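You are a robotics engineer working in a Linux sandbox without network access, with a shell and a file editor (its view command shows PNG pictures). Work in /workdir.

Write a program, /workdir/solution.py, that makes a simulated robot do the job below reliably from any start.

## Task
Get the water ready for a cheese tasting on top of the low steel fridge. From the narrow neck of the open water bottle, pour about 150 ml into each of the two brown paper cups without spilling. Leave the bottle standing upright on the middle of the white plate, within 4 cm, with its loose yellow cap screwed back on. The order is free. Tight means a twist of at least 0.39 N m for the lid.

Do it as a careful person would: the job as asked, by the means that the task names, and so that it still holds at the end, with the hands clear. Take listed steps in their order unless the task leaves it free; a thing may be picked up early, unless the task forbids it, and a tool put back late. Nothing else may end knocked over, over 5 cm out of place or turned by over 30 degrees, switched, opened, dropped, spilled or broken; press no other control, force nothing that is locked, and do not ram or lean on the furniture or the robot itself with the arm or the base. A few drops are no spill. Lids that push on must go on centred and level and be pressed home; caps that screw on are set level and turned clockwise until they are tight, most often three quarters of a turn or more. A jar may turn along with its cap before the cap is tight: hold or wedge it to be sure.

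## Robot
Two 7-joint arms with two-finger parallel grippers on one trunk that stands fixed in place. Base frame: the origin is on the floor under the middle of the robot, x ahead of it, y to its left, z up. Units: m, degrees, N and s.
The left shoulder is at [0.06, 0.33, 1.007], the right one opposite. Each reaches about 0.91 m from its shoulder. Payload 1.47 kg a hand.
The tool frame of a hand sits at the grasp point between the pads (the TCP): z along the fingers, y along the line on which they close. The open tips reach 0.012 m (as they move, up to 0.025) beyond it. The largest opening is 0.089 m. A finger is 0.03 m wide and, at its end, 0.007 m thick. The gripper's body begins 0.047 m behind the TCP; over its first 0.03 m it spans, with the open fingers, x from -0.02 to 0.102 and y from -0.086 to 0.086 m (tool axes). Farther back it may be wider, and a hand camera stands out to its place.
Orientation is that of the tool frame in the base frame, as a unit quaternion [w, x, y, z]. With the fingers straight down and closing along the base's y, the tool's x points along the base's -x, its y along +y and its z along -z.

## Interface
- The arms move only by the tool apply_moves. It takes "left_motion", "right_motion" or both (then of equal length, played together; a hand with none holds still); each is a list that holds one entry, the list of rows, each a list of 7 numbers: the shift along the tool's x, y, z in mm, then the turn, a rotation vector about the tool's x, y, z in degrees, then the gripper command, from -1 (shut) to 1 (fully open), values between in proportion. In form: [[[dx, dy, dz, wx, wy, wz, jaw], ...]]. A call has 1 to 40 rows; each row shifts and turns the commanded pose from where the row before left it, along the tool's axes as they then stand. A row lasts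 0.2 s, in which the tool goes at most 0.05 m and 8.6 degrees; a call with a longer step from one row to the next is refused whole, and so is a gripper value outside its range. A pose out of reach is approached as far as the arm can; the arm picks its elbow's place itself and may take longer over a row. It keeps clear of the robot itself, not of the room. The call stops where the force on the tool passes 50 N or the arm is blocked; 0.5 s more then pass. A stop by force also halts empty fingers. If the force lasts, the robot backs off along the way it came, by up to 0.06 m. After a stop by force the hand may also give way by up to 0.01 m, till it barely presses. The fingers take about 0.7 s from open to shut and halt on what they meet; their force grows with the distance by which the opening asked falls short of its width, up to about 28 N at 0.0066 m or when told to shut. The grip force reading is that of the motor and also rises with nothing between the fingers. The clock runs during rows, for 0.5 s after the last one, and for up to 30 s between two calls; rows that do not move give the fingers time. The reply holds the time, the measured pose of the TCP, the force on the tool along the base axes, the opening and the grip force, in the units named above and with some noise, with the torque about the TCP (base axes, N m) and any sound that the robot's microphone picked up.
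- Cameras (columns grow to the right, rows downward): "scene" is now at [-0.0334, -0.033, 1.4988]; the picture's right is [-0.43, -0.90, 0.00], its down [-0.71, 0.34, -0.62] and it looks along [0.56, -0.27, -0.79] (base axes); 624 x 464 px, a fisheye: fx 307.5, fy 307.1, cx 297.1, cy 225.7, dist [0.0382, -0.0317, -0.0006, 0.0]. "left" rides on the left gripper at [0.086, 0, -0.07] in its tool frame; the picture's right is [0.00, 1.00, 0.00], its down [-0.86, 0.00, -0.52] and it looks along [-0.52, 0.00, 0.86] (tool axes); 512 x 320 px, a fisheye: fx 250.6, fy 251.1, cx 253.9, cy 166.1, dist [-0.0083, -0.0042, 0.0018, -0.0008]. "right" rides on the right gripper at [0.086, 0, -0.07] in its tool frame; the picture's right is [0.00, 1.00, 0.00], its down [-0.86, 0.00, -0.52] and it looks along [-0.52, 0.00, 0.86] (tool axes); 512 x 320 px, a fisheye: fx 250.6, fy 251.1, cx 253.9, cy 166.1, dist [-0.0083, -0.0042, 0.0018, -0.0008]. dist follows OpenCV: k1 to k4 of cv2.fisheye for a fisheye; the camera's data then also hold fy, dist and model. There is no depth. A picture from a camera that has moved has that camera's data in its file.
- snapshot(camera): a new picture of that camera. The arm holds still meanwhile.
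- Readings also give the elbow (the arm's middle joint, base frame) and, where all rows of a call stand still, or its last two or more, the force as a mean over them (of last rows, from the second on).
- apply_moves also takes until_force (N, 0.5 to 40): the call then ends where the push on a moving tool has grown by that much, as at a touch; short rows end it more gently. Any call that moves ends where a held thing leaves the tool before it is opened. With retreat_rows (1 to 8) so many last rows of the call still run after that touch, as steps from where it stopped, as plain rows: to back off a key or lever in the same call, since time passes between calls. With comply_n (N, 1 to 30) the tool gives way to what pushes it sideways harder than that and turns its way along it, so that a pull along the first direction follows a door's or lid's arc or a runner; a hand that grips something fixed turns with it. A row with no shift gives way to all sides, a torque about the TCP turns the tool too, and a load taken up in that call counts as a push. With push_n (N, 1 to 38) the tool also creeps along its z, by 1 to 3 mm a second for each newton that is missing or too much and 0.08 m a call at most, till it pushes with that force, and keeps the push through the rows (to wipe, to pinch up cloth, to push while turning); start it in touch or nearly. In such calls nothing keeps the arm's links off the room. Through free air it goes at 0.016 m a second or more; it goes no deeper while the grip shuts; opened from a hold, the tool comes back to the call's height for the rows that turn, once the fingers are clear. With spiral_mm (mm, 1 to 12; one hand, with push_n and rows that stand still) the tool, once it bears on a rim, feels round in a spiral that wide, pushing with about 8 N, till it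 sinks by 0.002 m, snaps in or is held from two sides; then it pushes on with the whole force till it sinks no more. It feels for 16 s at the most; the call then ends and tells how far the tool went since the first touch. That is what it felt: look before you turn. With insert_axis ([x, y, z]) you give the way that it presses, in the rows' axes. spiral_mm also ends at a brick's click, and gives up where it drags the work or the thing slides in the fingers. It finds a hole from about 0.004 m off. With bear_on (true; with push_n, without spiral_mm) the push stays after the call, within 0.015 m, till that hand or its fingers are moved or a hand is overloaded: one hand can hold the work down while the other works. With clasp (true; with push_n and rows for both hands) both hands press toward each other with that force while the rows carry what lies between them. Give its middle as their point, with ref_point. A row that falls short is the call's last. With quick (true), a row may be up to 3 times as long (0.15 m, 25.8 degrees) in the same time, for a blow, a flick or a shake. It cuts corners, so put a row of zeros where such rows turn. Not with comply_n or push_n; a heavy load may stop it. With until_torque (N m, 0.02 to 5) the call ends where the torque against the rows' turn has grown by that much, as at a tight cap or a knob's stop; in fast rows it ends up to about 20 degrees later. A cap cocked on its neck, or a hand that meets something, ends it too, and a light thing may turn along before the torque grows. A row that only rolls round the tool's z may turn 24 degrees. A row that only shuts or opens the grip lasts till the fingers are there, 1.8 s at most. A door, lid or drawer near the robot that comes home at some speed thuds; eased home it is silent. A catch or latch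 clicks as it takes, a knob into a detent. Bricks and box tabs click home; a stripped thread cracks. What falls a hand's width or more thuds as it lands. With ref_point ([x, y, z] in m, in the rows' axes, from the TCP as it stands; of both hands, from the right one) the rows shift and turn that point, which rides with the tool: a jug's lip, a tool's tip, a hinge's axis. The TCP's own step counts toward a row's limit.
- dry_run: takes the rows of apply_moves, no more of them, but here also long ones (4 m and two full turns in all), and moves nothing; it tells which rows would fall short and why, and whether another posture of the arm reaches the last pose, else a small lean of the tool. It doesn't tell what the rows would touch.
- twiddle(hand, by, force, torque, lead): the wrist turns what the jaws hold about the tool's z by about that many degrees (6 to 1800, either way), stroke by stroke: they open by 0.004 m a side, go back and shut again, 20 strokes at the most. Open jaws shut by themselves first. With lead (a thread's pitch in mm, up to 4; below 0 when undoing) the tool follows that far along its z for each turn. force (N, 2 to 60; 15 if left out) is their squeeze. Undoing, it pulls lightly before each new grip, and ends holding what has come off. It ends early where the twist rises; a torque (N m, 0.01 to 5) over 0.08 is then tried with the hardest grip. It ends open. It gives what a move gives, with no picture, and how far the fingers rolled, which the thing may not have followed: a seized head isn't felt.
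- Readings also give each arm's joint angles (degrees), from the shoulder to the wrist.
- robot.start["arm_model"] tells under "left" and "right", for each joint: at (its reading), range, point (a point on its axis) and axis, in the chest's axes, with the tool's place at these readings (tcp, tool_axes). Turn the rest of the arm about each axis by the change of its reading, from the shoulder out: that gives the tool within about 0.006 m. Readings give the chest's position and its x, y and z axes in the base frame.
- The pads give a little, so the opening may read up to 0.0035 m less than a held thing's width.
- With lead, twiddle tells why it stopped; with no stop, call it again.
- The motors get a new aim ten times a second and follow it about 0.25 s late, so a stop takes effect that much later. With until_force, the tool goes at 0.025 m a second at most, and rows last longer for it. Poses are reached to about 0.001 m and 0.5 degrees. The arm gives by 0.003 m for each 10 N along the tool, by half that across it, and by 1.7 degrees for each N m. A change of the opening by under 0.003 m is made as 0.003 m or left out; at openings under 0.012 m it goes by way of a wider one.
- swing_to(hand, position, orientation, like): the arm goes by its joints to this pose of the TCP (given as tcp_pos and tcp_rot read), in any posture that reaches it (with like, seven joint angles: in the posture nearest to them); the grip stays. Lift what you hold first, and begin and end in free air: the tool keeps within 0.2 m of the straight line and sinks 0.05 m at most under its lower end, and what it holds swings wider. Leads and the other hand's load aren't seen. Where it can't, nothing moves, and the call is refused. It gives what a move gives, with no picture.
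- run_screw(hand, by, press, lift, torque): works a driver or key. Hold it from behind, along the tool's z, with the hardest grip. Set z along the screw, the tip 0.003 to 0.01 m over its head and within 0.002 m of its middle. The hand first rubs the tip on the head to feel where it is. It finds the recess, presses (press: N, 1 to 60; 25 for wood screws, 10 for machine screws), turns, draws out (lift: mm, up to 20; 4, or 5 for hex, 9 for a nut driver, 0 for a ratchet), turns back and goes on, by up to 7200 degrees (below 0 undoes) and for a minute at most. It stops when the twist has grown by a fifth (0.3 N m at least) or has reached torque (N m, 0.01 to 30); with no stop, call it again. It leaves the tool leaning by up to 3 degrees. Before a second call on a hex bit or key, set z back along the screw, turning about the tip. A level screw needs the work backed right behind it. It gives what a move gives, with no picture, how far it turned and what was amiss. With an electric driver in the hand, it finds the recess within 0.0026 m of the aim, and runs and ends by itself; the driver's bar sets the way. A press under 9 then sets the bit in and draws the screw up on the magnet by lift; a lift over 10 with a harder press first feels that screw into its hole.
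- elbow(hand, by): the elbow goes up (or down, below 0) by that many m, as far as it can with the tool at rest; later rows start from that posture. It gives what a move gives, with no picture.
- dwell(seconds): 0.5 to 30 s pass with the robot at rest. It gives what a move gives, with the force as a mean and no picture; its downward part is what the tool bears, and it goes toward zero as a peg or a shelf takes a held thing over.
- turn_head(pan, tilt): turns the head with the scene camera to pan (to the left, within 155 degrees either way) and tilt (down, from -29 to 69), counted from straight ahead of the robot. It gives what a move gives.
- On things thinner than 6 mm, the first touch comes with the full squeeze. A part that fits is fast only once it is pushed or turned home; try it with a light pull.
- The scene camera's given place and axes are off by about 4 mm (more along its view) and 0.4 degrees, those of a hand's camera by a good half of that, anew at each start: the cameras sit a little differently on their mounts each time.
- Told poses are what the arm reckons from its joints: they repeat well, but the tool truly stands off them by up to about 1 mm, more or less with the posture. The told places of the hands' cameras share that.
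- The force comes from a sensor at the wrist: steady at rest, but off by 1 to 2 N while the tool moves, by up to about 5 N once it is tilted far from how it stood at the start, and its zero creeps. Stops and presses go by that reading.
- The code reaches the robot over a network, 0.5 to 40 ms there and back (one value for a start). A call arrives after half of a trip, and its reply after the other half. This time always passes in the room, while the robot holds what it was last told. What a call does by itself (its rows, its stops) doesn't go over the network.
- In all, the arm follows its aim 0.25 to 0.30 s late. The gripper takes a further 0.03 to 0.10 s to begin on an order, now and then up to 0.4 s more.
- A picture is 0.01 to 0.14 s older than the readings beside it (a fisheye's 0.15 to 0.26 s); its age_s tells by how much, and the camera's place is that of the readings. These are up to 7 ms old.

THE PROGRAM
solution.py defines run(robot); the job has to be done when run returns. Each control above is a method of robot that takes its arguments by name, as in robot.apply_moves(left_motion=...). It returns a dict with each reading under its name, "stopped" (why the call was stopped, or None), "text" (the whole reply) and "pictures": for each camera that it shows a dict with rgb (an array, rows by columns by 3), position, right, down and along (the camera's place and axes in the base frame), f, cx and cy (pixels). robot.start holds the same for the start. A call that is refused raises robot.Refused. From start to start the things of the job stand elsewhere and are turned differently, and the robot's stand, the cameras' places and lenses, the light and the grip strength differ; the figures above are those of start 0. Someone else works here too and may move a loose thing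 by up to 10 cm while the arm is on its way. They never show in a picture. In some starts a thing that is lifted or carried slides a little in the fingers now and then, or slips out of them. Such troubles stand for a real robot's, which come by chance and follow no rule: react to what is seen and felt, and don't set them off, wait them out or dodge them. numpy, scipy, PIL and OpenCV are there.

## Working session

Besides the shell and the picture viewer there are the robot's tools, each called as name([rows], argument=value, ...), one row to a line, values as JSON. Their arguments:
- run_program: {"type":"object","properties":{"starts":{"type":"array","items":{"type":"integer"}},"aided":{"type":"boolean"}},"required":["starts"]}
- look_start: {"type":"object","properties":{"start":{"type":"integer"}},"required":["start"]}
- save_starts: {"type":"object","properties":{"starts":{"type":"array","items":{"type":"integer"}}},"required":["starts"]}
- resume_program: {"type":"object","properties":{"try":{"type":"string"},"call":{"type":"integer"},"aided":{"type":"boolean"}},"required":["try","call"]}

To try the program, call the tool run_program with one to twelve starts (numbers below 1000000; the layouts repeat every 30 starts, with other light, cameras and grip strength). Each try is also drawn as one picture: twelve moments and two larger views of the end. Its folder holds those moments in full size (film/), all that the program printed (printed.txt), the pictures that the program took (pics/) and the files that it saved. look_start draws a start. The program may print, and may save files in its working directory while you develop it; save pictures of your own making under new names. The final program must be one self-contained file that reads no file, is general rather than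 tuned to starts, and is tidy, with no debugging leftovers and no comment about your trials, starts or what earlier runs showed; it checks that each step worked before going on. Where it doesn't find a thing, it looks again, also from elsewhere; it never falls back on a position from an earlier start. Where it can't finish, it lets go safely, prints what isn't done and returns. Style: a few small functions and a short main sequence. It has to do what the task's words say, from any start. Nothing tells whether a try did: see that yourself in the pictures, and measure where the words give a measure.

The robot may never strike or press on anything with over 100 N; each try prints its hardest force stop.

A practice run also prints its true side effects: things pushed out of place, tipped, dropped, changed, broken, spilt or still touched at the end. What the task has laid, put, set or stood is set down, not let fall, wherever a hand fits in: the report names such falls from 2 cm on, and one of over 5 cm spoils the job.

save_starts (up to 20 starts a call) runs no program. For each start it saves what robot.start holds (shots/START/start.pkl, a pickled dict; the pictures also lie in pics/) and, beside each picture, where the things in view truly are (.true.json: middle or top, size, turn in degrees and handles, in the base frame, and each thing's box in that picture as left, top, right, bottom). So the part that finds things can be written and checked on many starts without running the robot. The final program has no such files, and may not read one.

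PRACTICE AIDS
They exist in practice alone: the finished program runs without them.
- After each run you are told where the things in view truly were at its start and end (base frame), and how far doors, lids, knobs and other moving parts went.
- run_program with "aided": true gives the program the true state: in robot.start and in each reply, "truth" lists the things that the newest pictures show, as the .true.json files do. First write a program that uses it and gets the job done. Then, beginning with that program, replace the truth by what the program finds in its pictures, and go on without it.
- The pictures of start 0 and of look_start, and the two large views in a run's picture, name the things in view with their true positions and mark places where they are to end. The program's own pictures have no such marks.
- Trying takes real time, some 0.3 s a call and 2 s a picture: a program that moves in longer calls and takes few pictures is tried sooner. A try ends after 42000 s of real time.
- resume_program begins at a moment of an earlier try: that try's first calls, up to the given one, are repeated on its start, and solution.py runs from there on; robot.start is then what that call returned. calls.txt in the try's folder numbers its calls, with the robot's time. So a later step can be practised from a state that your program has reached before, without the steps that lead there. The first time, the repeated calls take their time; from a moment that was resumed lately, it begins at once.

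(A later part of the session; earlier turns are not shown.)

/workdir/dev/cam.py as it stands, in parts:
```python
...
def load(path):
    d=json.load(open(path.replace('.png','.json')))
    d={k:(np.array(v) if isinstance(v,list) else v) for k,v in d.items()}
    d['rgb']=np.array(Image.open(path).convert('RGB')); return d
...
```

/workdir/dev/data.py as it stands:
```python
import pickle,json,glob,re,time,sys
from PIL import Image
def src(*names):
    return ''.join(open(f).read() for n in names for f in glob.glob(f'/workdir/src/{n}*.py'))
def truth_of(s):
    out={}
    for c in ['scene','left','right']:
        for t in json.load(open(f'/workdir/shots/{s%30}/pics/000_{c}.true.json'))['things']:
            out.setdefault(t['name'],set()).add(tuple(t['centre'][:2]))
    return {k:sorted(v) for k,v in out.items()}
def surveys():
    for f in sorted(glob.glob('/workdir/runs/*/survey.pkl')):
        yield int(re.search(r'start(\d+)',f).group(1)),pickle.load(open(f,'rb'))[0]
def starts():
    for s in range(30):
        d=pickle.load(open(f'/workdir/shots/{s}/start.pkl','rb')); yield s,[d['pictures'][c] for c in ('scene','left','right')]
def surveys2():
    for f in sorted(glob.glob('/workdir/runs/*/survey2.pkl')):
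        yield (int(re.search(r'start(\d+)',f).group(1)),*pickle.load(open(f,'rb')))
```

```bash
cd /workdir && cat src/30_arm.py src/40_plan.py
```

```text
# ---------------------------------------------------------------- arms

class Hand:
    """One arm with its gripper and camera; both hands share one dict of the latest readings."""

    def __init__(self, robot, side, readings):
        self.robot, self.side, self.readings = robot, side, readings
        self.model = {name: np.array(value) for name, value in readings["arm_model"][side].items()}
        self.shoulder = readings["chest position"] + self.model["point"][0]
        self.outward = 1 if side == "left" else -1
        self.opening, self.holds, self.home = WIDE, None, None
        # The pitch of the hand at which its load is upright, and where the tool has the bottle's ring.
        self.pitch, self.ring = None, None

    def __getitem__(self, name):
        return self.readings[f"{self.side}_{name}"]

    def call(self, control, **arguments):
        self.readings.update(getattr(self.robot, control)(**arguments))

    @property
    def pose(self):
        return Pose(self["tcp_pos"], Rotation.from_quat(np.roll(self["tcp_rot"], -1)).as_matrix())

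    def rows(self, poses, speed):
        """Rows that lead straight from pose to pose and end with one at rest."""
        track = [self.pose]
        for goal in poses:
            metres, degrees = track[-1].gap(goal)
            count = int(max(metres / 0.04, degrees / 8) / speed) + 1
            track += [track[-1].toward(goal, k / count) for k in range(1, count + 1)]
        return [[*(1000 * a.local(b.position)).tolist(), *np.degrees(turn_between(a.axes, b.axes) @ a.axes).tolist(),
                 2 * self.opening / WIDE - 1] for a, b in zip(track, track[1:] + track[-1:])]

    def can_follow(self, poses):
        return "fall short" not in self.robot.dry_run(**{f"{self.side}_motion": [self.rows(poses, np.inf)]})["text"]

    def play(self, rows, **options):
        """Whether the rows ran to their end."""
        for first in range(0, len(rows), 40):
            self.call("apply_moves", **{f"{self.side}_motion": [rows[first:first + 40]]}, **options)
            if self.readings["stopped"]:
                return False
        return True

    def go(self, *poses, speed=1.0):
        done = self.play(self.rows(poses, speed))
        metres, degrees = self.pose.gap(poses[-1])
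        if not done or metres > 0.008 or degrees > 4:
            raise Trouble(f"the {self.side} arm did not get to its place")

    def swing(self, pose, joint_angles):
        """Go to the pose in a posture like that, or else as the posture comes."""
        try:
            self.call("swing_to", hand=self.side, position=pose.position.tolist(), like=joint_angles,
                      orientation=np.roll(Rotation.from_matrix(pose.axes).as_quat(), 1).tolist())
        except self.robot.Refused:
            self.go(pose)

    def feel(self, pose):
        """Creep toward the pose; whether something was touched on the way."""
        return not self.play(self.rows([pose], 0.06), until_force=4)

    def grip(self, opening):
        self.opening = opening
        self.play([[0, 0, 0, 0, 0, 0, 2 * opening / WIDE - 1]])

    def close_on(self, name, width, squeeze):
        before = self.opening
        self.grip(width - squeeze)
        if not self.is_full() or self["grip_width"] > width + 0.004:
            self.grip(before)
            raise Trouble(f"the {self.side} hand missed the {name}")
        self.holds = name

    def is_full(self):
        return self["grip_width"] > self.opening + 0.002

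    def let_go(self):
        self.grip(WIDE if self.holds == "bottle" else CAP_OPENING)
        self.holds = self.ring = None

    def weight(self):
        self.call("dwell", seconds=1.0)
        return -self["mean force"][2]

    def look(self):
        return View(self.robot.snapshot(camera=self.side)["pictures"][self.side])


# ---------------------------------------------------------------- planning

def skeleton(hand, angles):
    """The tool's poses and each joint's point and axis, for rows of joint angles."""
    model, points, spins = hand.model, [], []
    origin, frame = hand.readings["chest position"], np.tile(np.eye(3), (len(angles), 1, 1))
    for point, spin, angle in zip(model["point"], model["axis"], np.radians(angles - model["at"]).T):
        points.append(origin + frame @ point)
        spins.append(frame @ spin)
        frame = frame @ turn(np.outer(angle, spin))
        origin = points[-1] - frame @ point
    return Pose(origin + frame @ model["tcp"], frame @ model["tool_axes"].T), np.stack(points, 1), np.stack(spins, 1)


def foresee(hand, ways):
    """Step by step along all ways at once: the joint angles that the arm takes, and by how much it misses."""
    angles, start = np.tile(hand["joint angles"], (len(ways), 1)), hand.pose
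    for poses in zip(*ways):
        goal = Pose([pose.position for pose in poses], [pose.axes for pose in poses])
        for share in np.linspace(0, 1, 17)[1:]:
            aim = start.toward(goal, share)
            for _ in range(3):
                tool, points, spins = skeleton(hand, angles)
                miss = np.hstack([aim.position - tool.position, 0.25 * turn_between(tool.axes, aim.axes)])
                effect = np.dstack([np.cross(spins, tool.position[:, None] - points), 0.25 * spins])
                step = effect @ np.linalg.solve(effect.swapaxes(1, 2) @ effect + 1e-4 * np.eye(6), miss[..., None])
                angles = angles + np.degrees(step[..., 0])
            yield angles, np.linalg.norm(miss, axis=1)
        start = goal


def balls(hand, angles, opening, load=()):
    """Centres and radii of balls that enclose the hand, its load and the forearm, for rows of joint angles."""
    tool, points, spins = skeleton(hand, angles)
    parts = [*((0, opening / 2 + y, z, radius) for y, z, radius in FINGER_BALLS), *HAND_BALLS]
    parts = np.array([*parts, *((x, -y, z, radius) for x, y, z, radius in parts if y), *load])
    forearm = np.array(FOREARM_BALLS)
    centres = np.hstack([tool.position[:, None] + parts[:, :3] @ tool.axes.swapaxes(1, 2),
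                         points[:, 5:6] + forearm[:, :2] @ np.stack([spins[:, 5], hand.outward * spins[:, 4]], 1)])
    return centres, np.concatenate([parts[:, 3], forearm[:, 2]])


def bottle_balls(hand):
    axis = UP @ axes(0, hand.pitch)
    return [(*((h - GRASP_H) * axis), r) for h, r in ((0.025, 0.037), (0.065, 0.034), (0.105, 0.034), (0.145, 0.029))]


def room(job, centres, radii, pillars):
    """The least gap from balls to pillars (x, y, radius, height) and clutter, and from the big balls to the top."""
    xy, height = centres[..., :2], centres[..., 2] - TOP
    beside = [(np.linalg.norm(xy - (x, y), axis=-1) - radius, top) for x, y, radius, top in (*pillars, MAST)]
    beside += [(job.clutter.query(xy)[0] - 0.004, CLUTTER_H), (np.where(radii > 0.039, job.front - xy[..., 0], 1), 0)]
    return np.min([np.hypot(apart.clip(0), (height - top).clip(0)) - radii for apart, top in beside], axis=(0, 2))


def rate(job, hand, ways, pillars, opening, load):
    """For each way the least gap to other things, and the least degrees that a joint has to spare."""
    low, high = hand.model["range"].T
    low = np.maximum(low, [-180, -180, -180, 20, -180, -180, -180])
    gaps, spares = [], []
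    for angles, miss in foresee(hand, ways):
        gaps.append(room(job, *balls(hand, angles, opening, load), pillars))
        spares.append(np.minimum(angles - low, high - angles).min(1) * (miss < 0.002))
    return np.min(gaps, axis=0), np.min(spares, axis=0)


def choose(job, hand, options, pillars, opening, load=()):
    """Of options (bonus, poses, label), the poses and label of a roomy one that the arm can follow with ease."""
    bonuses, ways, labels = zip(*options)
    gaps, spares = rate(job, hand, ways, pillars, opening, load)
    merits = np.minimum(gaps, 0.03) + 0.001 * np.minimum(spares, 24) + bonuses
    for best in [k for k in np.argsort(-merits) if gaps[k] > 0 and spares[k] > 6][:25]:
        if hand.can_follow(ways[best]):
            return ways[best], labels[best]
    raise Trouble(f"there is no free way for the {hand.side} arm")


def azimuths(hand, xy, spread, step):
    """Directions for the fingers, each with a small bonus for pointing away from the shoulder."""
    straight = bearing(xy - hand.shoulder[:2])
    return [(straight + off, -0.0002 * abs(off)) for off in range(-spread, spread + 1, step)]


def parked(hand):
    """Out of the way; a load stays upright and over the top."""
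    x, pitch = (0.55, hand.pitch) if hand.holds else (0.33, 45)
    return Pose([x, 0.34 * hand.outward, 1.36], axes(-20 * hand.outward, pitch))


def side_pose(xy, height, azimuth, pitch, back=0.0):
    return Pose(above(xy, height) - back * heading(azimuth), axes(azimuth, pitch))


def way_to_bottle(xy, foot, azimuth, pitch, aloof):
    """Down from above and behind to a grip on the standing bottle that lies aloof higher and farther back."""
    return [side_pose(xy, foot + GRASP_H + aloof + up, azimuth, pitch, aloof + back)
            for up, back in ((0.15, 0.06), (0.07, 0.04), (0.02, 0.012), (0, 0))]


def cap_pose(xy, height, azimuth, pitch):
    """The tool with the lowest corner of its fingers beside a cap whose foot is at that height."""
    frame = axes(azimuth, pitch)
    back = 0.015 if pitch > 85 else 0.009
    return Pose(above(xy, height + 0.002) - frame @ FINGER_CORNER - back * heading(azimuth), frame)


def way_to_cap(xy, azimuth, pitch):
    return [cap_pose(xy, 0.26, azimuth, pitch).moved([-0.06, 0, 0]), *(cap_pose(xy, h, azimuth, pitch) for h in (0.13, 0.035, 0))]


def tipped(azimuth, pitch, side, tilt):
    """Tool axes that tip the bottle forward, at the angle side to the left of the fingers."""
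    return turn(np.radians(tilt) * heading(azimuth + side + 90)) @ axes(azimuth, pitch)


def peering_pose(hand, cup, azimuth, side):
    """The camera looks into the cup, past the neck of a bottle that can't run yet."""
    side = np.copysign(40, side)
    frame = tipped(azimuth, hand.pitch, side, 45)
    return Pose(above(cup, 0.33) - 0.07 * heading(azimuth + side) - frame @ CAMERA, frame)


def pouring_pose(hand, cup, azimuth, side, tilt):
    """The lip of the bottle hangs just over the cup."""
    frame, forward = tipped(azimuth, hand.pitch, side, tilt), heading(azimuth + side)
    sin, cos = np.sin(np.radians(tilt)), np.cos(np.radians(tilt))
    lip = above(cup, max(CUP_H + 0.02, 0.06 + BOTTLE_H * cos + 0.02 * sin)) - 0.016 * forward
    from_ring = (BOTTLE_H - RING_H) * (sin * forward + cos * UP) + MOUTH_R * (cos * forward - sin * UP)
    return Pose(lip - from_ring - frame @ hand.ring, frame)


def lifted(hand, pose):
    """The hand at that pose or over it, with the bottle upright and its foot above the cups."""
    return side_pose(pose.position, max(pose.position[2] - TOP, GRASP_H + CLEAR_H), bearing(pose.axes[:, 1]) + 90, hand.pitch)
```

```bash
cd /workdir && cat src/50_job.py src/60_steps.py
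```

```text
# ---------------------------------------------------------------- knowing where things are

class Job:
    """The hands, the places of the things that stand on the top, and how far the work has come."""

    def __init__(self, robot):
        readings = dict(robot.start)
        self.left, self.right = Hand(robot, "left", readings), Hand(robot, "right", readings)
        self.places, self.front, self.clutter = {}, None, None
        self.served, self.in_bottle, self.capped = dict.fromkeys(CUPS, 0.0), None, False
        # The height of what the bottle stands on, and where the cap was picked up.
        self.foot, self.cap_home = 0.0, None

    def pillars(self, *but):
        sizes = {"bottle": (BOTTLE_R, BOTTLE_H + 0.015), "cap": (CAP_R, CAP_H), "plate": (PLATE_R, PLATE_H)}
        return [(*xy, *sizes.get(name, (CUP_R, CUP_H))) for name, xy in self.places.items() if name not in but]

    def wants_water(self, cup):
        return self.served[cup] < SERVING - 9

    def is_on_plate(self):
        return {"bottle", "plate"} <= set(self.places) and np.linalg.norm(self.places["bottle"] - self.places["plate"]) < 0.025

    def undone(self):
        checks = {**{f"water in the {cup}": not self.wants_water(cup) for cup in CUPS},
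                  "cap screwed on": self.capped, "bottle on the plate": self.is_on_plate()}
        return [name for name, done in checks.items() if not done]


def head_view(job):
    return View(job.left.robot.snapshot(camera="scene")["pictures"]["scene"])


def unfold(job):
    """Turn the hand cameras from the trunk to the work."""
    job.left.call("turn_head", pan=0, tilt=45)
    for hand in (job.left, job.right):
        aside = [0.36, 0.28 * hand.outward, 1.27]
        hand.go(Pose(aside, hand.pose.axes), Pose(aside, axes(-100 * hand.outward, 80)), parked(hand))
        hand.home = hand["joint angles"]


def search(views, score, step, apart_from=()):
    whole_top = grid((0.66, 0.02), 0.56, step)[int(0.2 / step):-int(0.2 / step)]
    return peak(views, score, whole_top, apart_from)


def find_things(job, views):
    """Name to (place, score over the least that counts) for all that should stand on the top."""
    cups = []
    for _ in CUPS:
        rough, quality = search(views, cup_score, 0.01, [xy for xy, _ in cups])
        xy, rim = peak(views, rim_score, grid(rough, 0.03, 0.002))
        cups.append((xy, (quality + rim) / 0.8))
    if set(CUPS) <= set(job.places):
        cups.sort(key=lambda cup: np.subtract(*(np.linalg.norm(cup[0] - job.places[name]) for name in CUPS)))
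    found = dict(zip(CUPS, cups))
    for name, score, step, least in (("plate", plate_score, 0.008, 0.5), ("cap", cap_score, 0.005, 0.25),
                                     ("bottle", partial(closed_score if job.capped else bottle_score, foot=job.foot), 0.005, 0.28)):
        if name not in (job.left.holds, job.right.holds) and not (name == "cap" and job.capped):
            xy, quality = search(views, score, step)
            found[name] = xy, quality / least
    return found


def survey(job):
    """Look over the top from several places, and from further ones while something is missing."""
    for x, z, pitch in ((0.41, 1.27, 28), (0.48, 1.33, 45), (0.36, 1.22, 15)):
        views = []
        for hand in (job.left, job.right):
            stations = [Pose([x, y * hand.outward, z], axes(-80 * y * hand.outward, pitch)) for y in (0.25, 0.1)]
            for pose in [] if hand.holds else [*stations, parked(hand)]:
                hand.go(pose)
                views.append(hand.look())
        views.append(head_view(job))
        found = find_things(job, views)
        missing = [name for name, (_, quality) in found.items() if quality < 1]
        job.places.update({name: xy for name, (xy, quality) in found.items() if quality >= 1})
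        if not missing:
            if job.clutter is None:
                job.front = front_edge(views)
                job.clutter = cKDTree(clutter_points(views, job.front, job.pillars()))
            return
    raise Trouble(f"the {' and the '.join(missing)} can't be found")


def locate(views, score, guess, least, name):
    """The exact place of a thing that should be near the guess."""
    rough, quality = peak(views, score, grid(guess, 0.03, 0.001))
    if quality < least or np.linalg.norm(rough - guess) > 0.02:
        raise Trouble(f"the {name} is not where it was")
    return peak(views, score, grid(rough, 0.0015, 0.0003))[0]


def approach(job, hand, name, poses, score, least):
    """Go through the poses, following the thing by sight; how far from its planned place it is."""
    planned, shift = job.places[name], np.zeros(3)
    for pose in poses:
        hand.go(pose.moved(shift))
        job.places[name] = locate([hand.look()], score, planned, least, name)
        shift = np.append(job.places[name] - planned, 0)
    return shift


def bottle_axes(hand):
    """Forward, left and up of the held bottle; the grip narrows it."""
    return hand.pose.axes @ axes(0, hand.pitch).T * [1, min(1, (hand["grip_width"] + 0.002) / (2 * BOTTLE_R)), 1]


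def watch_grip(hand, view):
    """Note where the tool has the bottle's ring; the degrees by which the bottle has swung between the pads."""
    upright = axes(0, hand.pitch)
    guess = (RING_H - GRASP_H) * UP @ upright if hand.ring is None else hand.ring
    ring, quality = ring_in_hand(view, bottle_axes(hand), hand.pose.position + hand.pose.axes @ guess)
    if quality < 0.45:
        raise Trouble("the bottle does not sit right in the hand")
    ring = hand.pose.local(ring)
    swing = 0 if hand.ring is None else np.degrees((upright @ (hand.ring - ring))[0] / (RING_H - GRASP_H))
    hand.ring, hand.pitch = ring, hand.pitch + swing
    return swing


# ---------------------------------------------------------------- moving the bottle

def reach_bottle(job, hand, grips):
    """Bring the open fingers round the standing bottle."""
    xy = job.places["bottle"]
    options = [(bonus - 0.0007 * pitch, way_to_bottle(xy, job.foot, azimuth, pitch, aloof), pitch)
               for azimuth, bonus in azimuths(hand, xy, 72, 3) for pitch, aloof in grips]
    way, hand.pitch = choose(job, hand, options, job.pillars("bottle"), WIDE)
    hand.opening = WIDE
    shift = approach(job, hand, "bottle", way[:2], partial(closed_score if job.capped else ring_score, foot=job.foot), 0.4)
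    hand.go(*(pose.moved(shift) for pose in way[2:]), speed=0.4)


def take_bottle(job, hand):
    """Lift the bottle and weigh its water."""
    reach_bottle(job, hand, LIFTING_GRIPS)
    bare, grasp = hand.weight(), hand.pose
    hand.close_on("bottle", 2 * BOTTLE_R, 0.014)
    if not job.capped:
        watch_grip(hand, hand.look())
    del job.places["bottle"]
    hand.go(grasp.moved(0.02 * UP), speed=0.3)
    job.in_bottle = (hand.weight() - bare - 0.3) / 0.00981
    hand.go(lifted(hand, grasp), speed=0.7)


def capping_spots(job):
    """Free places near the front of the top that the left hand can reach from above."""
    spots = [np.array([job.front + x, y]) for x in (0.06, 0.1, 0.14, 0.18) for y in np.arange(-0.08, 0.3, 0.03)]
    return [xy for xy in spots if np.linalg.norm(xy - job.places["plate"]) > PLATE_R + BOTTLE_R + 0.015
            and np.linalg.norm(xy - job.left.shoulder[:2]) < 0.58]


def stand_bottle(job, hand):
    """Stand the bottle on the plate; an open one goes on the top if it can't be steadied there for its cap."""
    plate, options = job.places["plate"], []
    if not job.capped:
        watch_grip(hand, hand.look())
    for xy, foot in [(plate, PLATE_FLOOR)] + [(xy, 0) for xy in ([] if job.capped else capping_spots(job))]:
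        for azimuth, bonus in azimuths(hand, xy, 40, 10):
            way = [side_pose(xy, foot + GRASP_H + up, azimuth, hand.pitch) for up in (CLEAR_H, 0.02)]
            steadying = [] if job.capped else way_to_bottle(xy, foot, azimuth, *STEADYING_GRIP)[-1:]
            options.append((bonus + 0.025 * (foot > 0), way + steadying, (xy, foot)))
    (over, near, *_), (xy, job.foot) = choose(job, hand, options, job.pillars("plate"), WIDE, bottle_balls(hand))
    hand.go(over, speed=0.7)
    locate([job.left.look(), job.right.look(), head_view(job)], plate_score, plate, 0.3, "plate")
    hand.go(near, speed=0.5)
    if not hand.feel(near.moved(-0.04 * UP)):
        raise Trouble("the bottle does not touch down")
    job.places["bottle"] = xy
    withdraw(job, hand)


def withdraw(job, hand):
    """Up and out of the way; a bottle that stands is let go, a lifted thing stays in the hand."""
    if hand.holds and (hand.holds in job.places or not hand.is_full()):
        hand.let_go()
    if hand.holds == "bottle":
        hand.go(lifted(hand, hand.pose), parked(hand), speed=0.7)
    elif hand.pose.gap(parked(hand))[0] > 0.01:
        rise = max(TOP + 0.32 - hand.pose.position[2], 0.05)
        hand.play(hand.rows([hand.pose.moved(0.03 * UP), hand.pose.moved(rise * UP + [-0.05, 0, 0])], 0.8))
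        hand.swing(parked(hand), hand.home)


# ---------------------------------------------------------------- pouring

def tilt_for(kept):
    return np.interp(kept, KEPT, TILTS)


def pour(job, pose_at, amount):
    """Tip the bottle at the pace of a thin, even stream till about that much has left it."""
    hand, ready = job.right, tilt_for(job.in_bottle + 20) - 6
    running = tilt_for(job.in_bottle - HEAD - np.arange(0, amount, 0.2 * FLOW))
    hand.go(pose_at(ready), speed=0.6)
    hand.look()
    job.in_bottle -= amount
    hand.go(*map(pose_at, [*np.arange(ready, running[0], 1.2), *running, *(running[-1] - np.arange(2.5, 16, 2.5))]))


def plan_pour(job, name):
    """The direction of the fingers and the side to which the bottle tips."""
    hand, cup, options = job.right, job.places[name], []
    tilts = tilt_for(job.in_bottle) - 8, tilt_for(job.in_bottle), tilt_for(job.in_bottle - SERVING - HEAD) + 5
    for azimuth, bonus in azimuths(hand, cup, 80, 10):
        for side in (-65, -50, -35, 35, 50, 65):
            peering = peering_pose(hand, cup, azimuth, side)
            way = [side_pose(peering.position, GRASP_H + CLEAR_H, azimuth, hand.pitch), peering,
                   *(pouring_pose(hand, cup, azimuth, side, tilt) for tilt in tilts)]
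            options.append((bonus - 0.0002 * abs(side), way, (azimuth, side)))
    return choose(job, hand, options, job.pillars(name), 2 * BOTTLE_R, bottle_balls(hand))


def fill_cup(job, name):
    """Pour in rounds, with a look into the cup after each."""
    hand = job.right
    if not hand.holds:
        take_bottle(job, hand)
    (upright, peering, *_), stance = plan_pour(job, name)
    hand.go(upright, peering, speed=0.7)
    amount = 0
    for _ in range(8):
        view, expected = hand.look(), job.served[name] + amount
        job.places[name] = locate([view], rim_score, job.places[name], 0.62, name)
        job.served[name] = water_in_cup(view, job.places[name], expected) if expected else 0
        if abs(watch_grip(hand, view)) > 1:
            job.in_bottle += expected - job.served[name]
        if not job.wants_water(name):
            return hand.go(lifted(hand, upright), speed=0.7)
        missing = SERVING - job.served[name]
        amount = min(missing, 0.6 * missing + 15)
        pour(job, partial(pouring_pose, hand, job.places[name], *stance), amount)
        hand.go(peering, speed=0.6)
    raise Trouble(f"the {name} does not fill")


# ---------------------------------------------------------------- closing

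def plan_cap(job, xy, pitches):
    """The way down to a cap on the top; at a pitch near 50 degrees the camera is right above it."""
    options = [(bonus - 0.0006 * abs(pitch - 52), way_to_cap(xy, azimuth, pitch), pitch)
               for azimuth, bonus in azimuths(job.left, xy, 90, 10) for pitch in pitches]
    return choose(job, job.left, options, job.pillars("cap"), CAP_OPENING)


def take_cap(job):
    hand = job.left
    way, hand.pitch = plan_cap(job, job.places["cap"], (42, 52, 62, 75, 90))
    hand.opening = CAP_OPENING
    hand.go(way[0])
    shift = approach(job, hand, "cap", way[1:3], outline_score, 0.4)
    hand.feel(way[3].moved(shift))
    hand.close_on("cap", 2 * CAP_R, 0.007)
    job.cap_home = job.places.pop("cap")
    hand.go(way[1].moved(shift), way[0], parked(hand), speed=0.8)


def put_cap_back(job):
    hand = job.left
    way, _ = plan_cap(job, job.cap_home, [hand.pitch])
    hand.go(*way[:3])
    hand.feel(way[3].moved(-0.005 * UP))
    job.places["cap"] = job.cap_home
    withdraw(job, hand)


def steady_bottle(job):
    """The right hand holds the standing bottle with its camera level with the neck."""
    hand = job.right
    reach_bottle(job, hand, [STEADYING_GRIP])
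    hand.close_on("bottle", 2 * BOTTLE_R, 0.015)
    watch_grip(hand, hand.look())


def cap_height(job):
    """What the right camera sees of the cap: the height of its edge above the ring."""
    hand = job.right
    return cap_lift(hand.look(), bottle_axes(hand), hand.pose.position + hand.pose.axes @ hand.ring)


def right_arm_pillars(job):
    (centres,), radii = balls(job.right, np.array([job.right["joint angles"]]), 2 * BOTTLE_R)
    return [(x, y, radius, z - TOP + radius) for (x, y, z), radius in zip(centres, radii)]


def seat_cap(job):
    """Line the cap up with the neck in one picture, and set it on."""
    hand, xy, mouth = job.left, job.places["bottle"], job.foot + BOTTLE_H
    options = [(bonus, [cap_pose(xy - 0.045 * heading(azimuth)[:2], mouth + 0.045, azimuth, hand.pitch),
                        cap_pose(xy, mouth + 0.006, azimuth, hand.pitch)], None)
               for azimuth, bonus in azimuths(hand, xy, 70, 10)]
    (aside, over), _ = choose(job, hand, options, job.pillars("bottle") + right_arm_pillars(job), CAP_OPENING)
    for _ in range(3):
        hand.go(aside, speed=0.7)
        view = hand.look()
        job.places["bottle"] = locate([view], partial(neck_score, foot=job.foot, frame=bottle_axes(job.right)), xy, 0.2, "neck")
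        cap = locate([view], partial(outline_score, foot=mouth + 0.045), xy + (aside.position - over.position)[:2], 0.4, "cap")
        lined_up = Pose([*(hand.pose.position[:2] + job.places["bottle"] - cap), over.position[2]], over.axes)
        hand.go(lined_up.moved(0.012 * UP), lined_up, speed=0.4)
        hand.feel(lined_up.moved(-0.025 * UP))
        if cap_height(job) > SEATED:
            hand.play(hand.rows([hand.pose], 1), push_n=8, spiral_mm=5, insert_axis=(-UP @ hand.pose.axes).tolist())
        if cap_height(job) < SEATED:
            return hand.let_go()
        hand.go(lined_up.moved(0.012 * UP), speed=0.4)
    raise Trouble("the cap does not go on the neck")


def screw_cap(job):
    hand, xy, mouth = job.left, job.places["bottle"], job.foot + BOTTLE_H
    frame = axes(bearing(job.right.pose.axes[:, 2]), 90)
    hand.go(hand.pose.moved(0.04 * UP), Pose(above(xy, mouth + 0.055), frame), speed=0.7)
    hand.go(Pose(above(xy, mouth + 0.015), frame), speed=0.3)
    hand.call("twiddle", hand=hand.side, by=720, force=15, torque=0.5, lead=3)
    job.capped = "torque" in str(hand.readings["stopped"]) and cap_height(job) < TIGHT
    if not job.capped:
        raise Trouble("the cap is not tight")


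# ---------------------------------------------------------------- the job

def clear_away(job):
    withdraw(job, job.left)
    withdraw(job, job.right)
    if job.left.holds == "cap":
        put_cap_back(job)


def work(job):
    for name in filter(job.wants_water, CUPS):
        fill_cup(job, name)
    if not job.capped:
        if job.right.holds:
            stand_bottle(job, job.right)
        take_cap(job)
        steady_bottle(job)
        seat_cap(job)
        screw_cap(job)
    else:
        if not job.left.holds:
            take_bottle(job, job.left)
        stand_bottle(job, job.left)


def run(robot):
    job = Job(robot)
    unfold(job)
    for _ in range(7):
        try:
            clear_away(job)
            survey(job)
            if not job.undone():
                return print("Done.")
            work(job)
        except (Trouble, robot.Refused) as trouble:
            print(f"Starting afresh: {trouble}.")
    print("Not done:", ", ".join(job.undone()))
```

```bash
cd /workdir && cat dev/trace.py dev/fake.py dev/build.sh; nproc; free -g
```

```text
import time, pickle, sys
KNOWN = {}
np.set_printoptions(precision=4, suppress=True, linewidth=250)
LOG = open('log.txt', 'w'); SPY = None; VIEWS = []
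def log(*a):
    print(f"[{SPY.n} {SPY.last['clock']:.0f}s]", *a, file=LOG, flush=True)
class Spy:
    def __init__(s, robot):
        s.r = robot; s.start = robot.start; s.Refused = robot.Refused; s.note(robot.start); s.n = 0; s.last = dict(robot.start); s.t0 = time.time()
    def note(s, r):
        for n in set(t['name'] for t in r.get('truth', [])): KNOWN[n] = [t for t in r['truth'] if t['name'] == n]
    def __getattr__(s, name):
        def f(**kw):
            r = getattr(s.r, name)(**kw); s.note(r); s.n += 1; s.last.update(r)
            if name == 'dry_run':
                if 'fall short' in r['text']: log('dry', r['text'][:200])
            elif name == 'snapshot':
                VIEWS.append((s.n, kw['camera'], {k: v for k, v in s.last.items() if k not in ('pictures', 'text', 'arm_model')}, r['pictures'][kw['camera']]))
            else:
                ex = [l for l in r['text'].split('\n') if l and not l.startswith(('left_', 'right_', 'chest', 'head', 'clock', 'left joints', 'right joints'))]
                if ex or r.get('stopped'): log(name, ex)
            return r
        return f
def tr(name):
    return [(t['centre'], t.get('tilt'), t.get('yaw')) for t in KNOWN.get(name, [])]
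def traced(name, show):
    inner = globals()[name]
    def f(*a, **k):
        try: r = inner(*a, **k)
        except Exception as e:
            log(name, 'RAISED', repr(e)); raise
        log(name, *show(r, *a)); return r
    globals()[name] = f
def hs(h): return (h['tcp_pos'], 'F', h['contact_force'], 'w', h['grip_width'], h['finger_force'], 'q', np.round(h['joint angles']))
_loc = locate
def locate(views, score, guess, least, name):
    r, q = peak(views, score, grid(guess, 0.04, 0.002))
    log('locate', name, r, round(float(q), 2), 'guess', guess, tr({'cap': 'lid', 'plate': 'tasting plate', 'bottle': 'water bottle', 'neck': 'water bottle'}.get(name, 'paper cup')))
    return _loc(views, score, guess, least, name)
traced('find_things', lambda r, *a: [{k: (v[0].round(3).tolist(), round(float(v[1]), 2)) for k, v in r.items()}])
traced('choose', lambda r, hand, ways, pillars, front, opening, load=(): [r[1], 'az', round(bearing(r[0][-1].axes[:, 1]) + 90), 'room', round(min(room(balls(hand, p, opening, load), pillars, front) for p in r[0]), 3), 'slack', round(min(map(hand.slack, r[0])), 3)])
traced('ring_in_hand', lambda r, view, frame, guess: [((r[0] - guess) @ frame * 1000).round(1), round(float(r[1]), 2), tr('water bottle')])
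traced('water_in_cup', lambda r, view, xy, e: [round(r), 'weighed', round(e)])
traced('pour', lambda r, job, p, amount: [round(amount), 'left', round(job.in_bottle)])
traced('take_bottle', lambda r, job: [round(job.in_bottle), *hs(job.right)])
traced('close_on', lambda r, job, hand, *a: hs(hand))
traced('let_go', lambda r, hand, *a: [*hs(hand), tr('lid'), tr('water bottle')])
traced('screw_cap', lambda r, job: [tr('lid'), tr('water bottle')])
_run = run
def run(robot):
    global SPY
    SPY = Spy(robot)
    try: _run(SPY)
    finally:
        log('end real', round(time.time() - SPY.t0)); pickle.dump(VIEWS, open('views.pkl', 'wb'))
import sys; sys.path.insert(0,'dev')
from data import *
from lib0 import Arm,quat2mat,mat2quat
exec(src('10','20','30','40','50','60'))
np.set_printoptions(precision=3,suppress=True,linewidth=200)
from tik import follow
np.set_printoptions(precision=3,suppress=True,linewidth=200)
LAY=pickle.load(open('dev/layouts.pkl','rb'))
class Fake:
    class Refused(Exception): pass
    def __init__(s,n):
        s.start={k:v for k,v in pickle.load(open(f'shots/{n}/start.pkl','rb')).items() if k!='pictures'}; s.A={h:Arm(s.start,h) for h in ('left','right')}
        s.q={h:np.radians(s.start[h+'_joint angles']) for h in s.A}; s.w={h:0.089 for h in s.A}; s.t=0; s.F=0
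    def out(s,stopped=None):
        r={'stopped':stopped,'right_mean force':[0,0,s.F],'left_mean force':[0,0,0]}
        for h in s.A:
            p,R,_,_=s.A[h].fk(s.q[h]); r.update({h+'_tcp_pos':list(p),h+'_tcp_rot':mat2quat(R),h+'_joint angles':list(np.degrees(s.q[h])),h+'_grip_width':s.w[h]+0.004*(s.w[h]<0.0501)})
        return r
    def apply_moves(s,left_motion=None,right_motion=None,**k):
        h='left' if left_motion else 'right'; rows=(left_motion or right_motion)[0]; p,R,_,_=s.A[h].fk(s.q[h]); P=[]
        assert len(rows)<=40
        if 'until_force' in k: rows=rows[:max(1,len(rows)//2)]
        for r in rows:
            assert np.linalg.norm(r[:3])<=50 and np.linalg.norm(r[3:6])<=8.6 and -1<=r[6]<=1
            p=p+R@r[:3]/1000; R=R@turn(np.radians(r[3:6])); P.append(Pose(p,R))
        s.q[h]=follow(s.A[h],s.q[h],P); s.w[h]=(rows[-1][6]+1)/2*WIDE; s.t+=0.2*len(rows)+0.5
        return s.out('force' if 'until_force' in k else None)
    def dry_run(s,**k): return {'text':'ok'}
    def dwell(s,seconds): s.F=-3.95 if s.w['right']<0.06 else 0; return s.out()
    def swing_to(s,hand,position,orientation,like):
        q,ok=s.A[hand].ik(np.array(position),quat2mat(orientation),np.radians(like)); OUT.append('sw%d'%np.abs(np.degrees(q-s.q[hand])).max()) if hand=='right' else 0; s.q[hand]=q; s.t+=3; return s.out()
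    def turn_head(s,**k): return s.out()
    def twiddle(s,**k): s.w['left']=0.046; return s.out('torque')
Hand.look=lambda s:None
head_view=lambda job:None
def find_things(job,views):
    P=job.places; f={'first cup':L['cups'][ORDER],'second cup':L['cups'][1-ORDER],'plate':L['plate'],'cap':L['cap'],'bottle':P.get('bottle',L['bottle'])}
    if job.capped: del f['cap']
    if job.right.holds or job.left.holds=='bottle': del f['bottle']
    return {k:(v,2) for k,v in f.items()}
front_edge=lambda v:L['front']
clutter_points=lambda *a:L['clutter']
locate=lambda views,score,guess,least,name:guess
ring_in_hand=lambda view,frame,guess:(guess,1)
water_in_cup=lambda view,xy,e:e
cap_height=lambda job:0.005
_choose=choose; OUT=[]
def choose(job,hand,options,pillars,opening,load=()):
    t=time.time(); who=sys._getframe(1).f_code.co_name.split('_')
    try: way,label=_choose(job,hand,options,pillars,opening,load)
    except Trouble:
        g,sp=rate(job,hand,[o[1] for o in options],pillars,opening,load); OUT.append(f'{who} FAIL gap {g[sp>4].max(initial=-1):.3f} spare {sp[g>0].max(initial=-99):.0f}'); raise SystemExit
    g,sp=rate(job,hand,[way],pillars,opening,load)
    lab=('plate' if label[1] else np.round(label[0],2)) if who[0]=='stand' else '' if label is None else np.round(label).astype(int)
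    OUT.append(f'{who[-1][:4] if who[0]=="plan" else who[0]}{lab}:{g[0]*1000:.0f}/{sp[0]:.0f}'+('!' if g[0]<0.012 or sp[0]<12 else '')); TT.append(time.time()-t)
    return way,label
if __name__=='__main__':
  ORDER=int(sys.argv[1])
  for n in list(map(int,sys.argv[2:])) or range(30):
    L=LAY[n]; F=Fake(n); OUT=[]; TT=[0]; print_=print; print=lambda *a:OUT.append(' '.join(a))
    try: run(F)
    except SystemExit: pass
    print=print_; print(n,' '.join(OUT),f'{F.t:.0f}s {max(TT):.1f}',flush=True)
#!/bin/bash
# build.sh [dev]  -> solution.py
cd /workdir
if [ "$1" = dev ]; then shift; cat src/*.py dev/trace.py "$@" > solution.py; else cat src/*.py > solution.py; fi
python3 -m py_compile solution.py
2
               total        used        free      shared  buff/cache   available
Mem:               3           0           3           0           0           3
Swap:              0           0           0
```

View /workdir/start0/pics/000_scene.png

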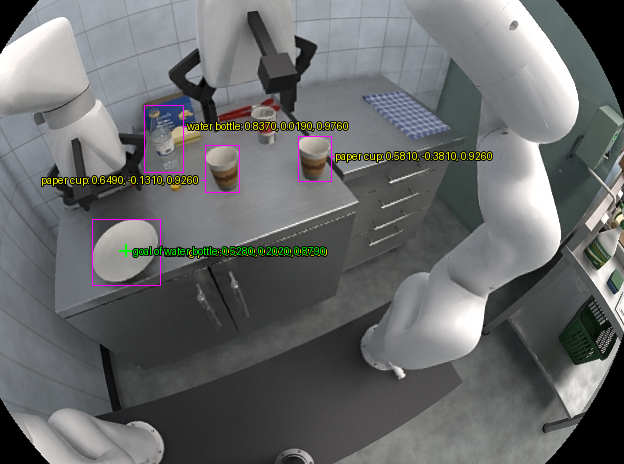

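```bash
cd /workdir && ls runs/013_start4 runs/013_start7 && cat runs/013_start7/log.txt | cut -c1-260 | head -90; cat runs/013_start7/printed.txt | tail; python3 - <<'E'
import pickle,numpy as np
L=pickle.load(open('dev/layouts.pkl','rb'))
for n in range(30):
    l=L[n]; print(n,'front %.2f'%l['front'],'bottle',np.round(l['bottle'],2),'cups',np.round(l['cups'],2).tolist(),'plate',np.round(l['plate'],2),'cap',np.round(l['cap'],2), len(l['clutter']))
E
```

```text
runs/013_start4:
calls.txt
film
film.png
log.txt
pics
printed.txt
solution.py
views.pkl

runs/013_start7:
calls.txt
film
film.png
log.txt
pics
printed.txt
solution.py
views.pkl
[16 24s] find_things {'first cup': ([0.616, -0.254], 1.85), 'second cup': ([0.54, -0.028], 1.75), 'plate': ([0.54, 0.42], 1.81), 'cap': ([0.665, 0.07], 2.91), 'bottle': ([0.77, -0.015], 2.98)}
[17 24s] choose 10 az 30 room 0.007 slack 0.124
[19 31s] locate bottle [ 0.77  -0.017] 0.83 guess [ 0.77  -0.015] [([0.767, -0.015, 0.976], 0, -90.0)]
[21 32s] locate bottle [ 0.768 -0.015] 0.93 guess [ 0.77  -0.015] [([0.767, -0.015, 0.976], 0, -90.0)]
[24 38s] close_on [0.7698, -0.0157, 0.9894] F [-1.0, 0.2, 2.2] w 0.055 22.0 q [  36.   36.  -15.   87.  161.   25. -155.]
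[27 42s] take_bottle 375 [0.7712, -0.0154, 1.1386] F [-0.2, 0.2, -4.2] w 0.055 17.4 q [  29.   29.   -2.   74.  133.    5. -133.]
[28 42s] ring_in_hand [ 2.  -2.5  0.2] 0.82 [([0.77, -0.015, 1.126], 1, -91.0)]
[29 42s] choose (np.float64(7.782177009901126), 10, -35) az -34 room 0.053 slack 0.184
[33 52s] locate first cup [ 0.61  -0.258] 0.37 guess [ 0.616 -0.254] [([0.536, -0.03, 0.926], 0, -110.0), ([0.612, -0.256, 0.926], 0, -112.0)]
[33 52s] water_in_cup 49 weighed -1
[33 52s] ring_in_hand [ 3.5 -3.3 -0.4] 0.8 [([0.534, -0.162, 1.093], 46, -116.0)]
[36 67s] pour 85 left 290
[39 70s] locate first cup [ 0.61  -0.258] 0.39 guess [ 0.616 -0.254] [([0.536, -0.03, 0.926], 0, -110.0), ([0.612, -0.256, 0.926], 0, -111.0)]
[39 70s] water_in_cup 106 weighed 94
[39 70s] ring_in_hand [-1.9 -2.8 -0.4] 0.82 [([0.534, -0.162, 1.093], 44, -118.0)]
[41 81s] pour 44 left 246
[44 84s] locate first cup [ 0.61  -0.258] 0.39 guess [ 0.616 -0.254] [([0.536, -0.03, 0.926], 0, -110.0), ([0.612, -0.256, 0.926], 0, -111.0)]
[44 84s] water_in_cup 112 weighed 102
[44 84s] ring_in_hand [-1.3 -2.8 -0.4] 0.81 [([0.534, -0.161, 1.093], 43, -117.0)]
[46 94s] pour 38 left 208
[49 98s] locate first cup [ 0.61  -0.258] 0.37 guess [ 0.616 -0.254] [([0.536, -0.03, 0.926], 0, -110.0), ([0.612, -0.256, 0.926], 0, -111.0)]
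[49 98s] water_in_cup 142 weighed 140
[51 100s] ring_in_hand [-1.9 -2.8 -0.7] 0.82 [([0.542, -0.166, 1.124], 2, -114.0)]
[52 100s] choose (np.float64(32.17135504377588), 10, -35) az -10 room 0.161 slack 0.179
[56 108s] locate second cup [ 0.536 -0.032] 0.35 guess [ 0.54  -0.028] [([0.536, -0.03, 0.926], 0, -110.0), ([0.612, -0.256, 0.926], 0, -111.0)]
[56 108s] water_in_cup 52 weighed 3
[56 108s] ring_in_hand [-1.9 -3.1 -0.4] 0.79 [([0.427, 0.022, 1.094], 43, -93.0)]
[59 123s] pour 85 left 123
[62 127s] locate second cup [ 0.534 -0.032] 0.32 guess [ 0.54  -0.028] [([0.536, -0.03, 0.926], 0, -110.0), ([0.612, -0.256, 0.926], 0, -111.0)]
[62 127s] water_in_cup 107 weighed 88
[62 127s] ring_in_hand [-8.5 -2.8 -2.2] 0.76 [([0.427, 0.023, 1.093], 41, -96.0)]
[64 138s] pour 43 left 81
[67 142s] locate second cup [ 0.534 -0.032] 0.37 guess [ 0.54  -0.028] [([0.536, -0.03, 0.926], 0, -110.0), ([0.612, -0.256, 0.926], 0, -111.0)]
[67 142s] water_in_cup 116 weighed 81
[67 142s] ring_in_hand [-8.2 -2.8 -2.2] 0.77 [([0.427, 0.023, 1.093], 40, -96.0)]
[69 152s] pour 34 left 46
[72 156s] locate second cup [ 0.534 -0.032] 0.32 guess [ 0.54  -0.028] [([0.536, -0.03, 0.926], 0, -110.0), ([0.612, -0.256, 0.926], 0, -111.0)]
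[72 156s] water_in_cup 149 weighed 86
[75 162s] choose 75 az -23 room 0.046 slack 0.062
[78 166s] locate cap [0.663 0.072] 0.77 guess [0.665 0.07 ] [([0.66, 0.07, 0.876], 0, -90.0)]
[80 168s] locate cap [0.663 0.072] 0.86 guess [0.665 0.07 ] [([0.66, 0.07, 0.876], 0, -90.0)]
[82 169s] locate cap [0.663 0.072] 0.82 guess [0.665 0.07 ] [([0.66, 0.07, 0.876], 0, -90.0)]
[84 174s] close_on [0.6615, 0.0718, 0.9] F [0.4, -0.1, 0.3] w 0.0317 24.4 q [25. 29. -2. 94.  2. 42. -2.]
[86 180s] ring_in_hand [-8.2 -2.5 -2.2] 0.8 [([0.402, -0.299, 1.123], 6, -114.0)]
[87 180s] dry right hand would fall short: row 1, 3, 4 (row 1: the arm would meet the robot's body; short by 0.266 m and 17.0 degrees; another posture of the arm reaches the last pose)
[88 180s] dry right hand would fall short: row 1, 3, 4 (row 1: the arm would meet the robot's body; short by 0.312 m and 15.0 degrees; another posture of the arm reaches the last pose)
[89 180s] choose [0.51 0.27] az 33 room 0.036 slack 0.123
[92 186s] locate plate [0.542 0.416] 0.81 guess [0.54 0.42] [([0.535, 0.416, 0.88], 0, 5.0)]
[94 190s] apply_moves ["stopped in row 9 (right hand): the force on the tool changed by as much as was asked; the commanded pose now lies on the row's line, as far along as the tool got"]
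[95 192s] let_go [0.511, 0.2701, 0.9916] F [-0.1, 0.8, 0.0] w 0.089 0.1 q [111.  83. -82.  84. 144.   5. -63.] [([0.342, 0.334, 1.339], 30, -86.0)] [([0.521, 0.276, 0.977], 0, -91.0)]
[97 195s] close_on [0.5027, 0.2646, 0.9902] F [-0.4, 0.3, 0.4] w 0.0541 16.6 q [113. 102. -94.  85. 162.   5. -60.]
[98 195s] choose None az 12 room 0.034 slack 0.178
[100 198s] locate neck [0.52  0.278] 0.84 guess [0.51 0.27] [([0.521, 0.277, 0.977], 0, -91.0)]
[100 198s] locate cap [0.4729 0.2634] 0.6 guess [0.4709 0.2614] [([0.468, 0.261, 1.131], 2, -49.0)]
[102 201s] apply_moves ["stopped in row 5 (left hand): the force on the tool changed by as much as was asked; the commanded pose now lies on the row's line, as far along as the tool got"]
[103 202s] let_go [0.5177, 0.277, 1.1149] F [0.2, 0.4, 0.4] w 0.0496 0.0 q [  9. -14.  -0. 112.  -6.  69.  23.] [([0.514, 0.277, 1.083], 36, -50.0)] [([0.521, 0.277, 0.977], 0, -91.0)]
[107 242s] twiddle ['heard: thud', 'fingers rolled: 229.0', 'strokes: 5', 'stopped: the twist at the wrist rose to the torque asked for']
[109 246s] screw_cap [([0.622, 0.28, 0.876], 180, 148.0)] [([0.521, 0.278, 0.977], 0, -93.0)]
[110 248s] let_go [0.5029, 0.2643, 0.9905] F [0.2, 0.9, -0.1] w 0.089 0.1 q [113. 101. -94.  85. 162.   5. -60.] [([0.622, 0.28, 0.876], 180, 148.0)] [([0.521, 0.277, 0.976], 0, -93.0)]
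[111 249s] apply_moves ["right hand out of reach, approached as far as the arm can: row 5 (row 5: the arm would meet the robot's body; short by 0.024 m and 0.0 degrees)"]
[111 249s] end real 3068
         ~~~~^^^^^
  File "solution.py", line 709, in run
    withdraw(job.right)
    ~~~~~~~~^^^^^^^^^^^
  File "solution.py", line 694, in withdraw
    hand.go(hand.pose.moved(0.02 * UP - 0.015 * hand.pose.axes[:, 2]), hand.pose.moved(0.2 * UP - 0.07 * hand.pose.axes[:, 2]), speed=0.6)
    ~~~~~~~^^^^^^^^^^^^^^^^^^^^^^^^^^^^^^^^^^^^^^^^^^^^^^^^^^^^^^^^^^^^^^^^^^^^^^^^^^^^^^^^^^^^^^^^^^^^^^^^^^^^^^^^^^^^^^^^^^^^^^^^^^^^^^^
  File "solution.py", line 317, in go
    raise Trouble(f"the {self.side} arm did not get to its place")
<run_path>.Trouble: the right arm did not get to its place
0 front 0.42 bottle [0.84 0.02] cups [[0.58, -0.38], [0.65, -0.13]] plate [0.53 0.2 ] cap [0.71 0.02] 614
1 front 0.38 bottle [0.52 0.09] cups [[0.46, -0.28], [0.66, 0.03]] plate [0.46 0.29] cap [0.66 0.12] 434
2 front 0.47 bottle [0.52 0.1 ] cups [[0.54, -0.03], [0.84, 0.04]] plate [0.57 0.41] cap [0.77 0.12] 590
3 front 0.42 bottle [ 0.5  -0.03] cups [[0.52, -0.18], [0.67, -0.11]] plate [0.52 0.33] cap [0.71 0.07] 547
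4 front 0.42 bottle [0.47 0.03] cups [[0.48, -0.12], [0.69, -0.04]] plate [0.55 0.32] cap [0.7  0.07] 1
5 front 0.43 bottle [ 0.46 -0.07] cups [[0.49, -0.32], [0.66, -0.12]] plate [0.56 0.11] cap [0.71 0.03] 1
6 front 0.41 bottle [0.58 0.12] cups [[0.5, -0.03], [0.67, -0.09]] plate [0.53 0.28] cap [0.7  0.12] 1
7 front 0.37 bottle [ 0.77 -0.02] cups [[0.54, -0.03], [0.61, -0.26]] plate [0.54 0.42] cap [0.66 0.07] 597
8 front 0.43 bottle [ 0.68 -0.02] cups [[0.54, -0.09], [0.8, -0.12]] plate [0.53 0.24] cap [0.71 0.07] 613
9 front 0.42 bottle [0.49 0.19] cups [[0.51, -0.33], [0.69, -0.08]] plate [0.55 0.37] cap [0.71 0.07] 1
10 front 0.41 bottle [ 0.51 -0.08] cups [[0.53, -0.23], [0.69, -0.13]] plate [0.55 0.24] cap [0.71 0.02] 1
11 front 0.42 bottle [0.59 0.05] cups [[0.51, -0.3], [0.57, -0.06]] plate [0.5  0.32] cap [0.71 0.07] 1
12 front 0.37 bottle [ 0.43 -0.01] cups [[0.42, -0.13], [0.62, -0.36]] plate [0.48 0.24] cap [0.66 0.02] 1
13 front 0.47 bottle [0.7  0.03] cups [[0.71, -0.11], [0.73, -0.25]] plate [0.6  0.26] cap [0.77 0.13] 597
14 front 0.41 bottle [0.56 0.12] cups [[0.53, -0.26], [0.64, -0.28]] plate [0.51 0.3 ] cap [0.71 0.07] 1
15 front 0.42 bottle [ 0.67 -0.04] cups [[0.49, -0.2], [0.81, -0.18]] plate [0.53 0.34] cap [0.71 0.07] 574
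16 front 0.41 bottle [ 0.53 -0.08] cups [[0.47, -0.25], [0.7, -0.13]] plate [0.56 0.3 ] cap [0.71 0.12] 1
17 front 0.37 bottle [ 0.55 -0.04] cups [[0.44, -0.08], [0.75, -0.08]] plate [0.59 0.37] cap [0.65 0.07] 1
18 front 0.41 bottle [ 0.62 -0.07] cups [[0.54, -0.21], [0.74, -0.04]] plate [0.53 0.37] cap [0.71 0.07] 1
19 front 0.37 bottle [ 0.59 -0.06] cups [[0.46, -0.36], [0.74, -0.05]] plate [0.53 0.3 ] cap [0.66 0.07] 1
20 front 0.42 bottle [ 0.47 -0.06] cups [[0.53, -0.21], [0.6, 0.03]] plate [0.58 0.2 ] cap [0.71 0.07] 612
21 front 0.43 bottle [0.77 0.1 ] cups [[0.58, -0.32], [0.71, -0.09]] plate [0.52 0.29] cap [0.71 0.02] 581
22 front 0.37 bottle [0.47 0.05] cups [[0.48, -0.06], [0.76, -0.13]] plate [0.46 0.3 ] cap [0.66 0.11] 1
23 front 0.42 bottle [0.5  0.08] cups [[0.47, -0.18], [0.73, 0.16]] plate [0.55 0.39] cap [0.71 0.07] 497
24 front 0.37 bottle [0.47 0.15] cups [[0.56, -0.04], [0.62, -0.34]] plate [0.53 0.32] cap [0.66 0.07] 1
25 front 0.41 bottle [0.48 0.1 ] cups [[0.51, -0.15], [0.68, -0.03]] plate [0.53 0.31] cap [0.71 0.07] 1
26 front 0.37 bottle [0.42 0.03] cups [[0.43, -0.3], [0.58, -0.37]] plate [0.54 0.23] cap [0.66 0.02] 1
27 front 0.43 bottle [ 0.5  -0.08] cups [[0.7, -0.11], [0.84, -0.18]] plate [0.54 0.34] cap [0.71 0.07] 1
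28 front 0.37 bottle [ 0.5  -0.19] cups [[0.53, -0.36], [0.62, -0.14]] plate [0.48 0.31] cap [0.66 0.02] 1
29 front 0.43 bottle [0.81 0.08] cups [[0.56, -0.27], [0.84, -0.04]] plate [0.54 0.38] cap [0.71 0.12] 495
```

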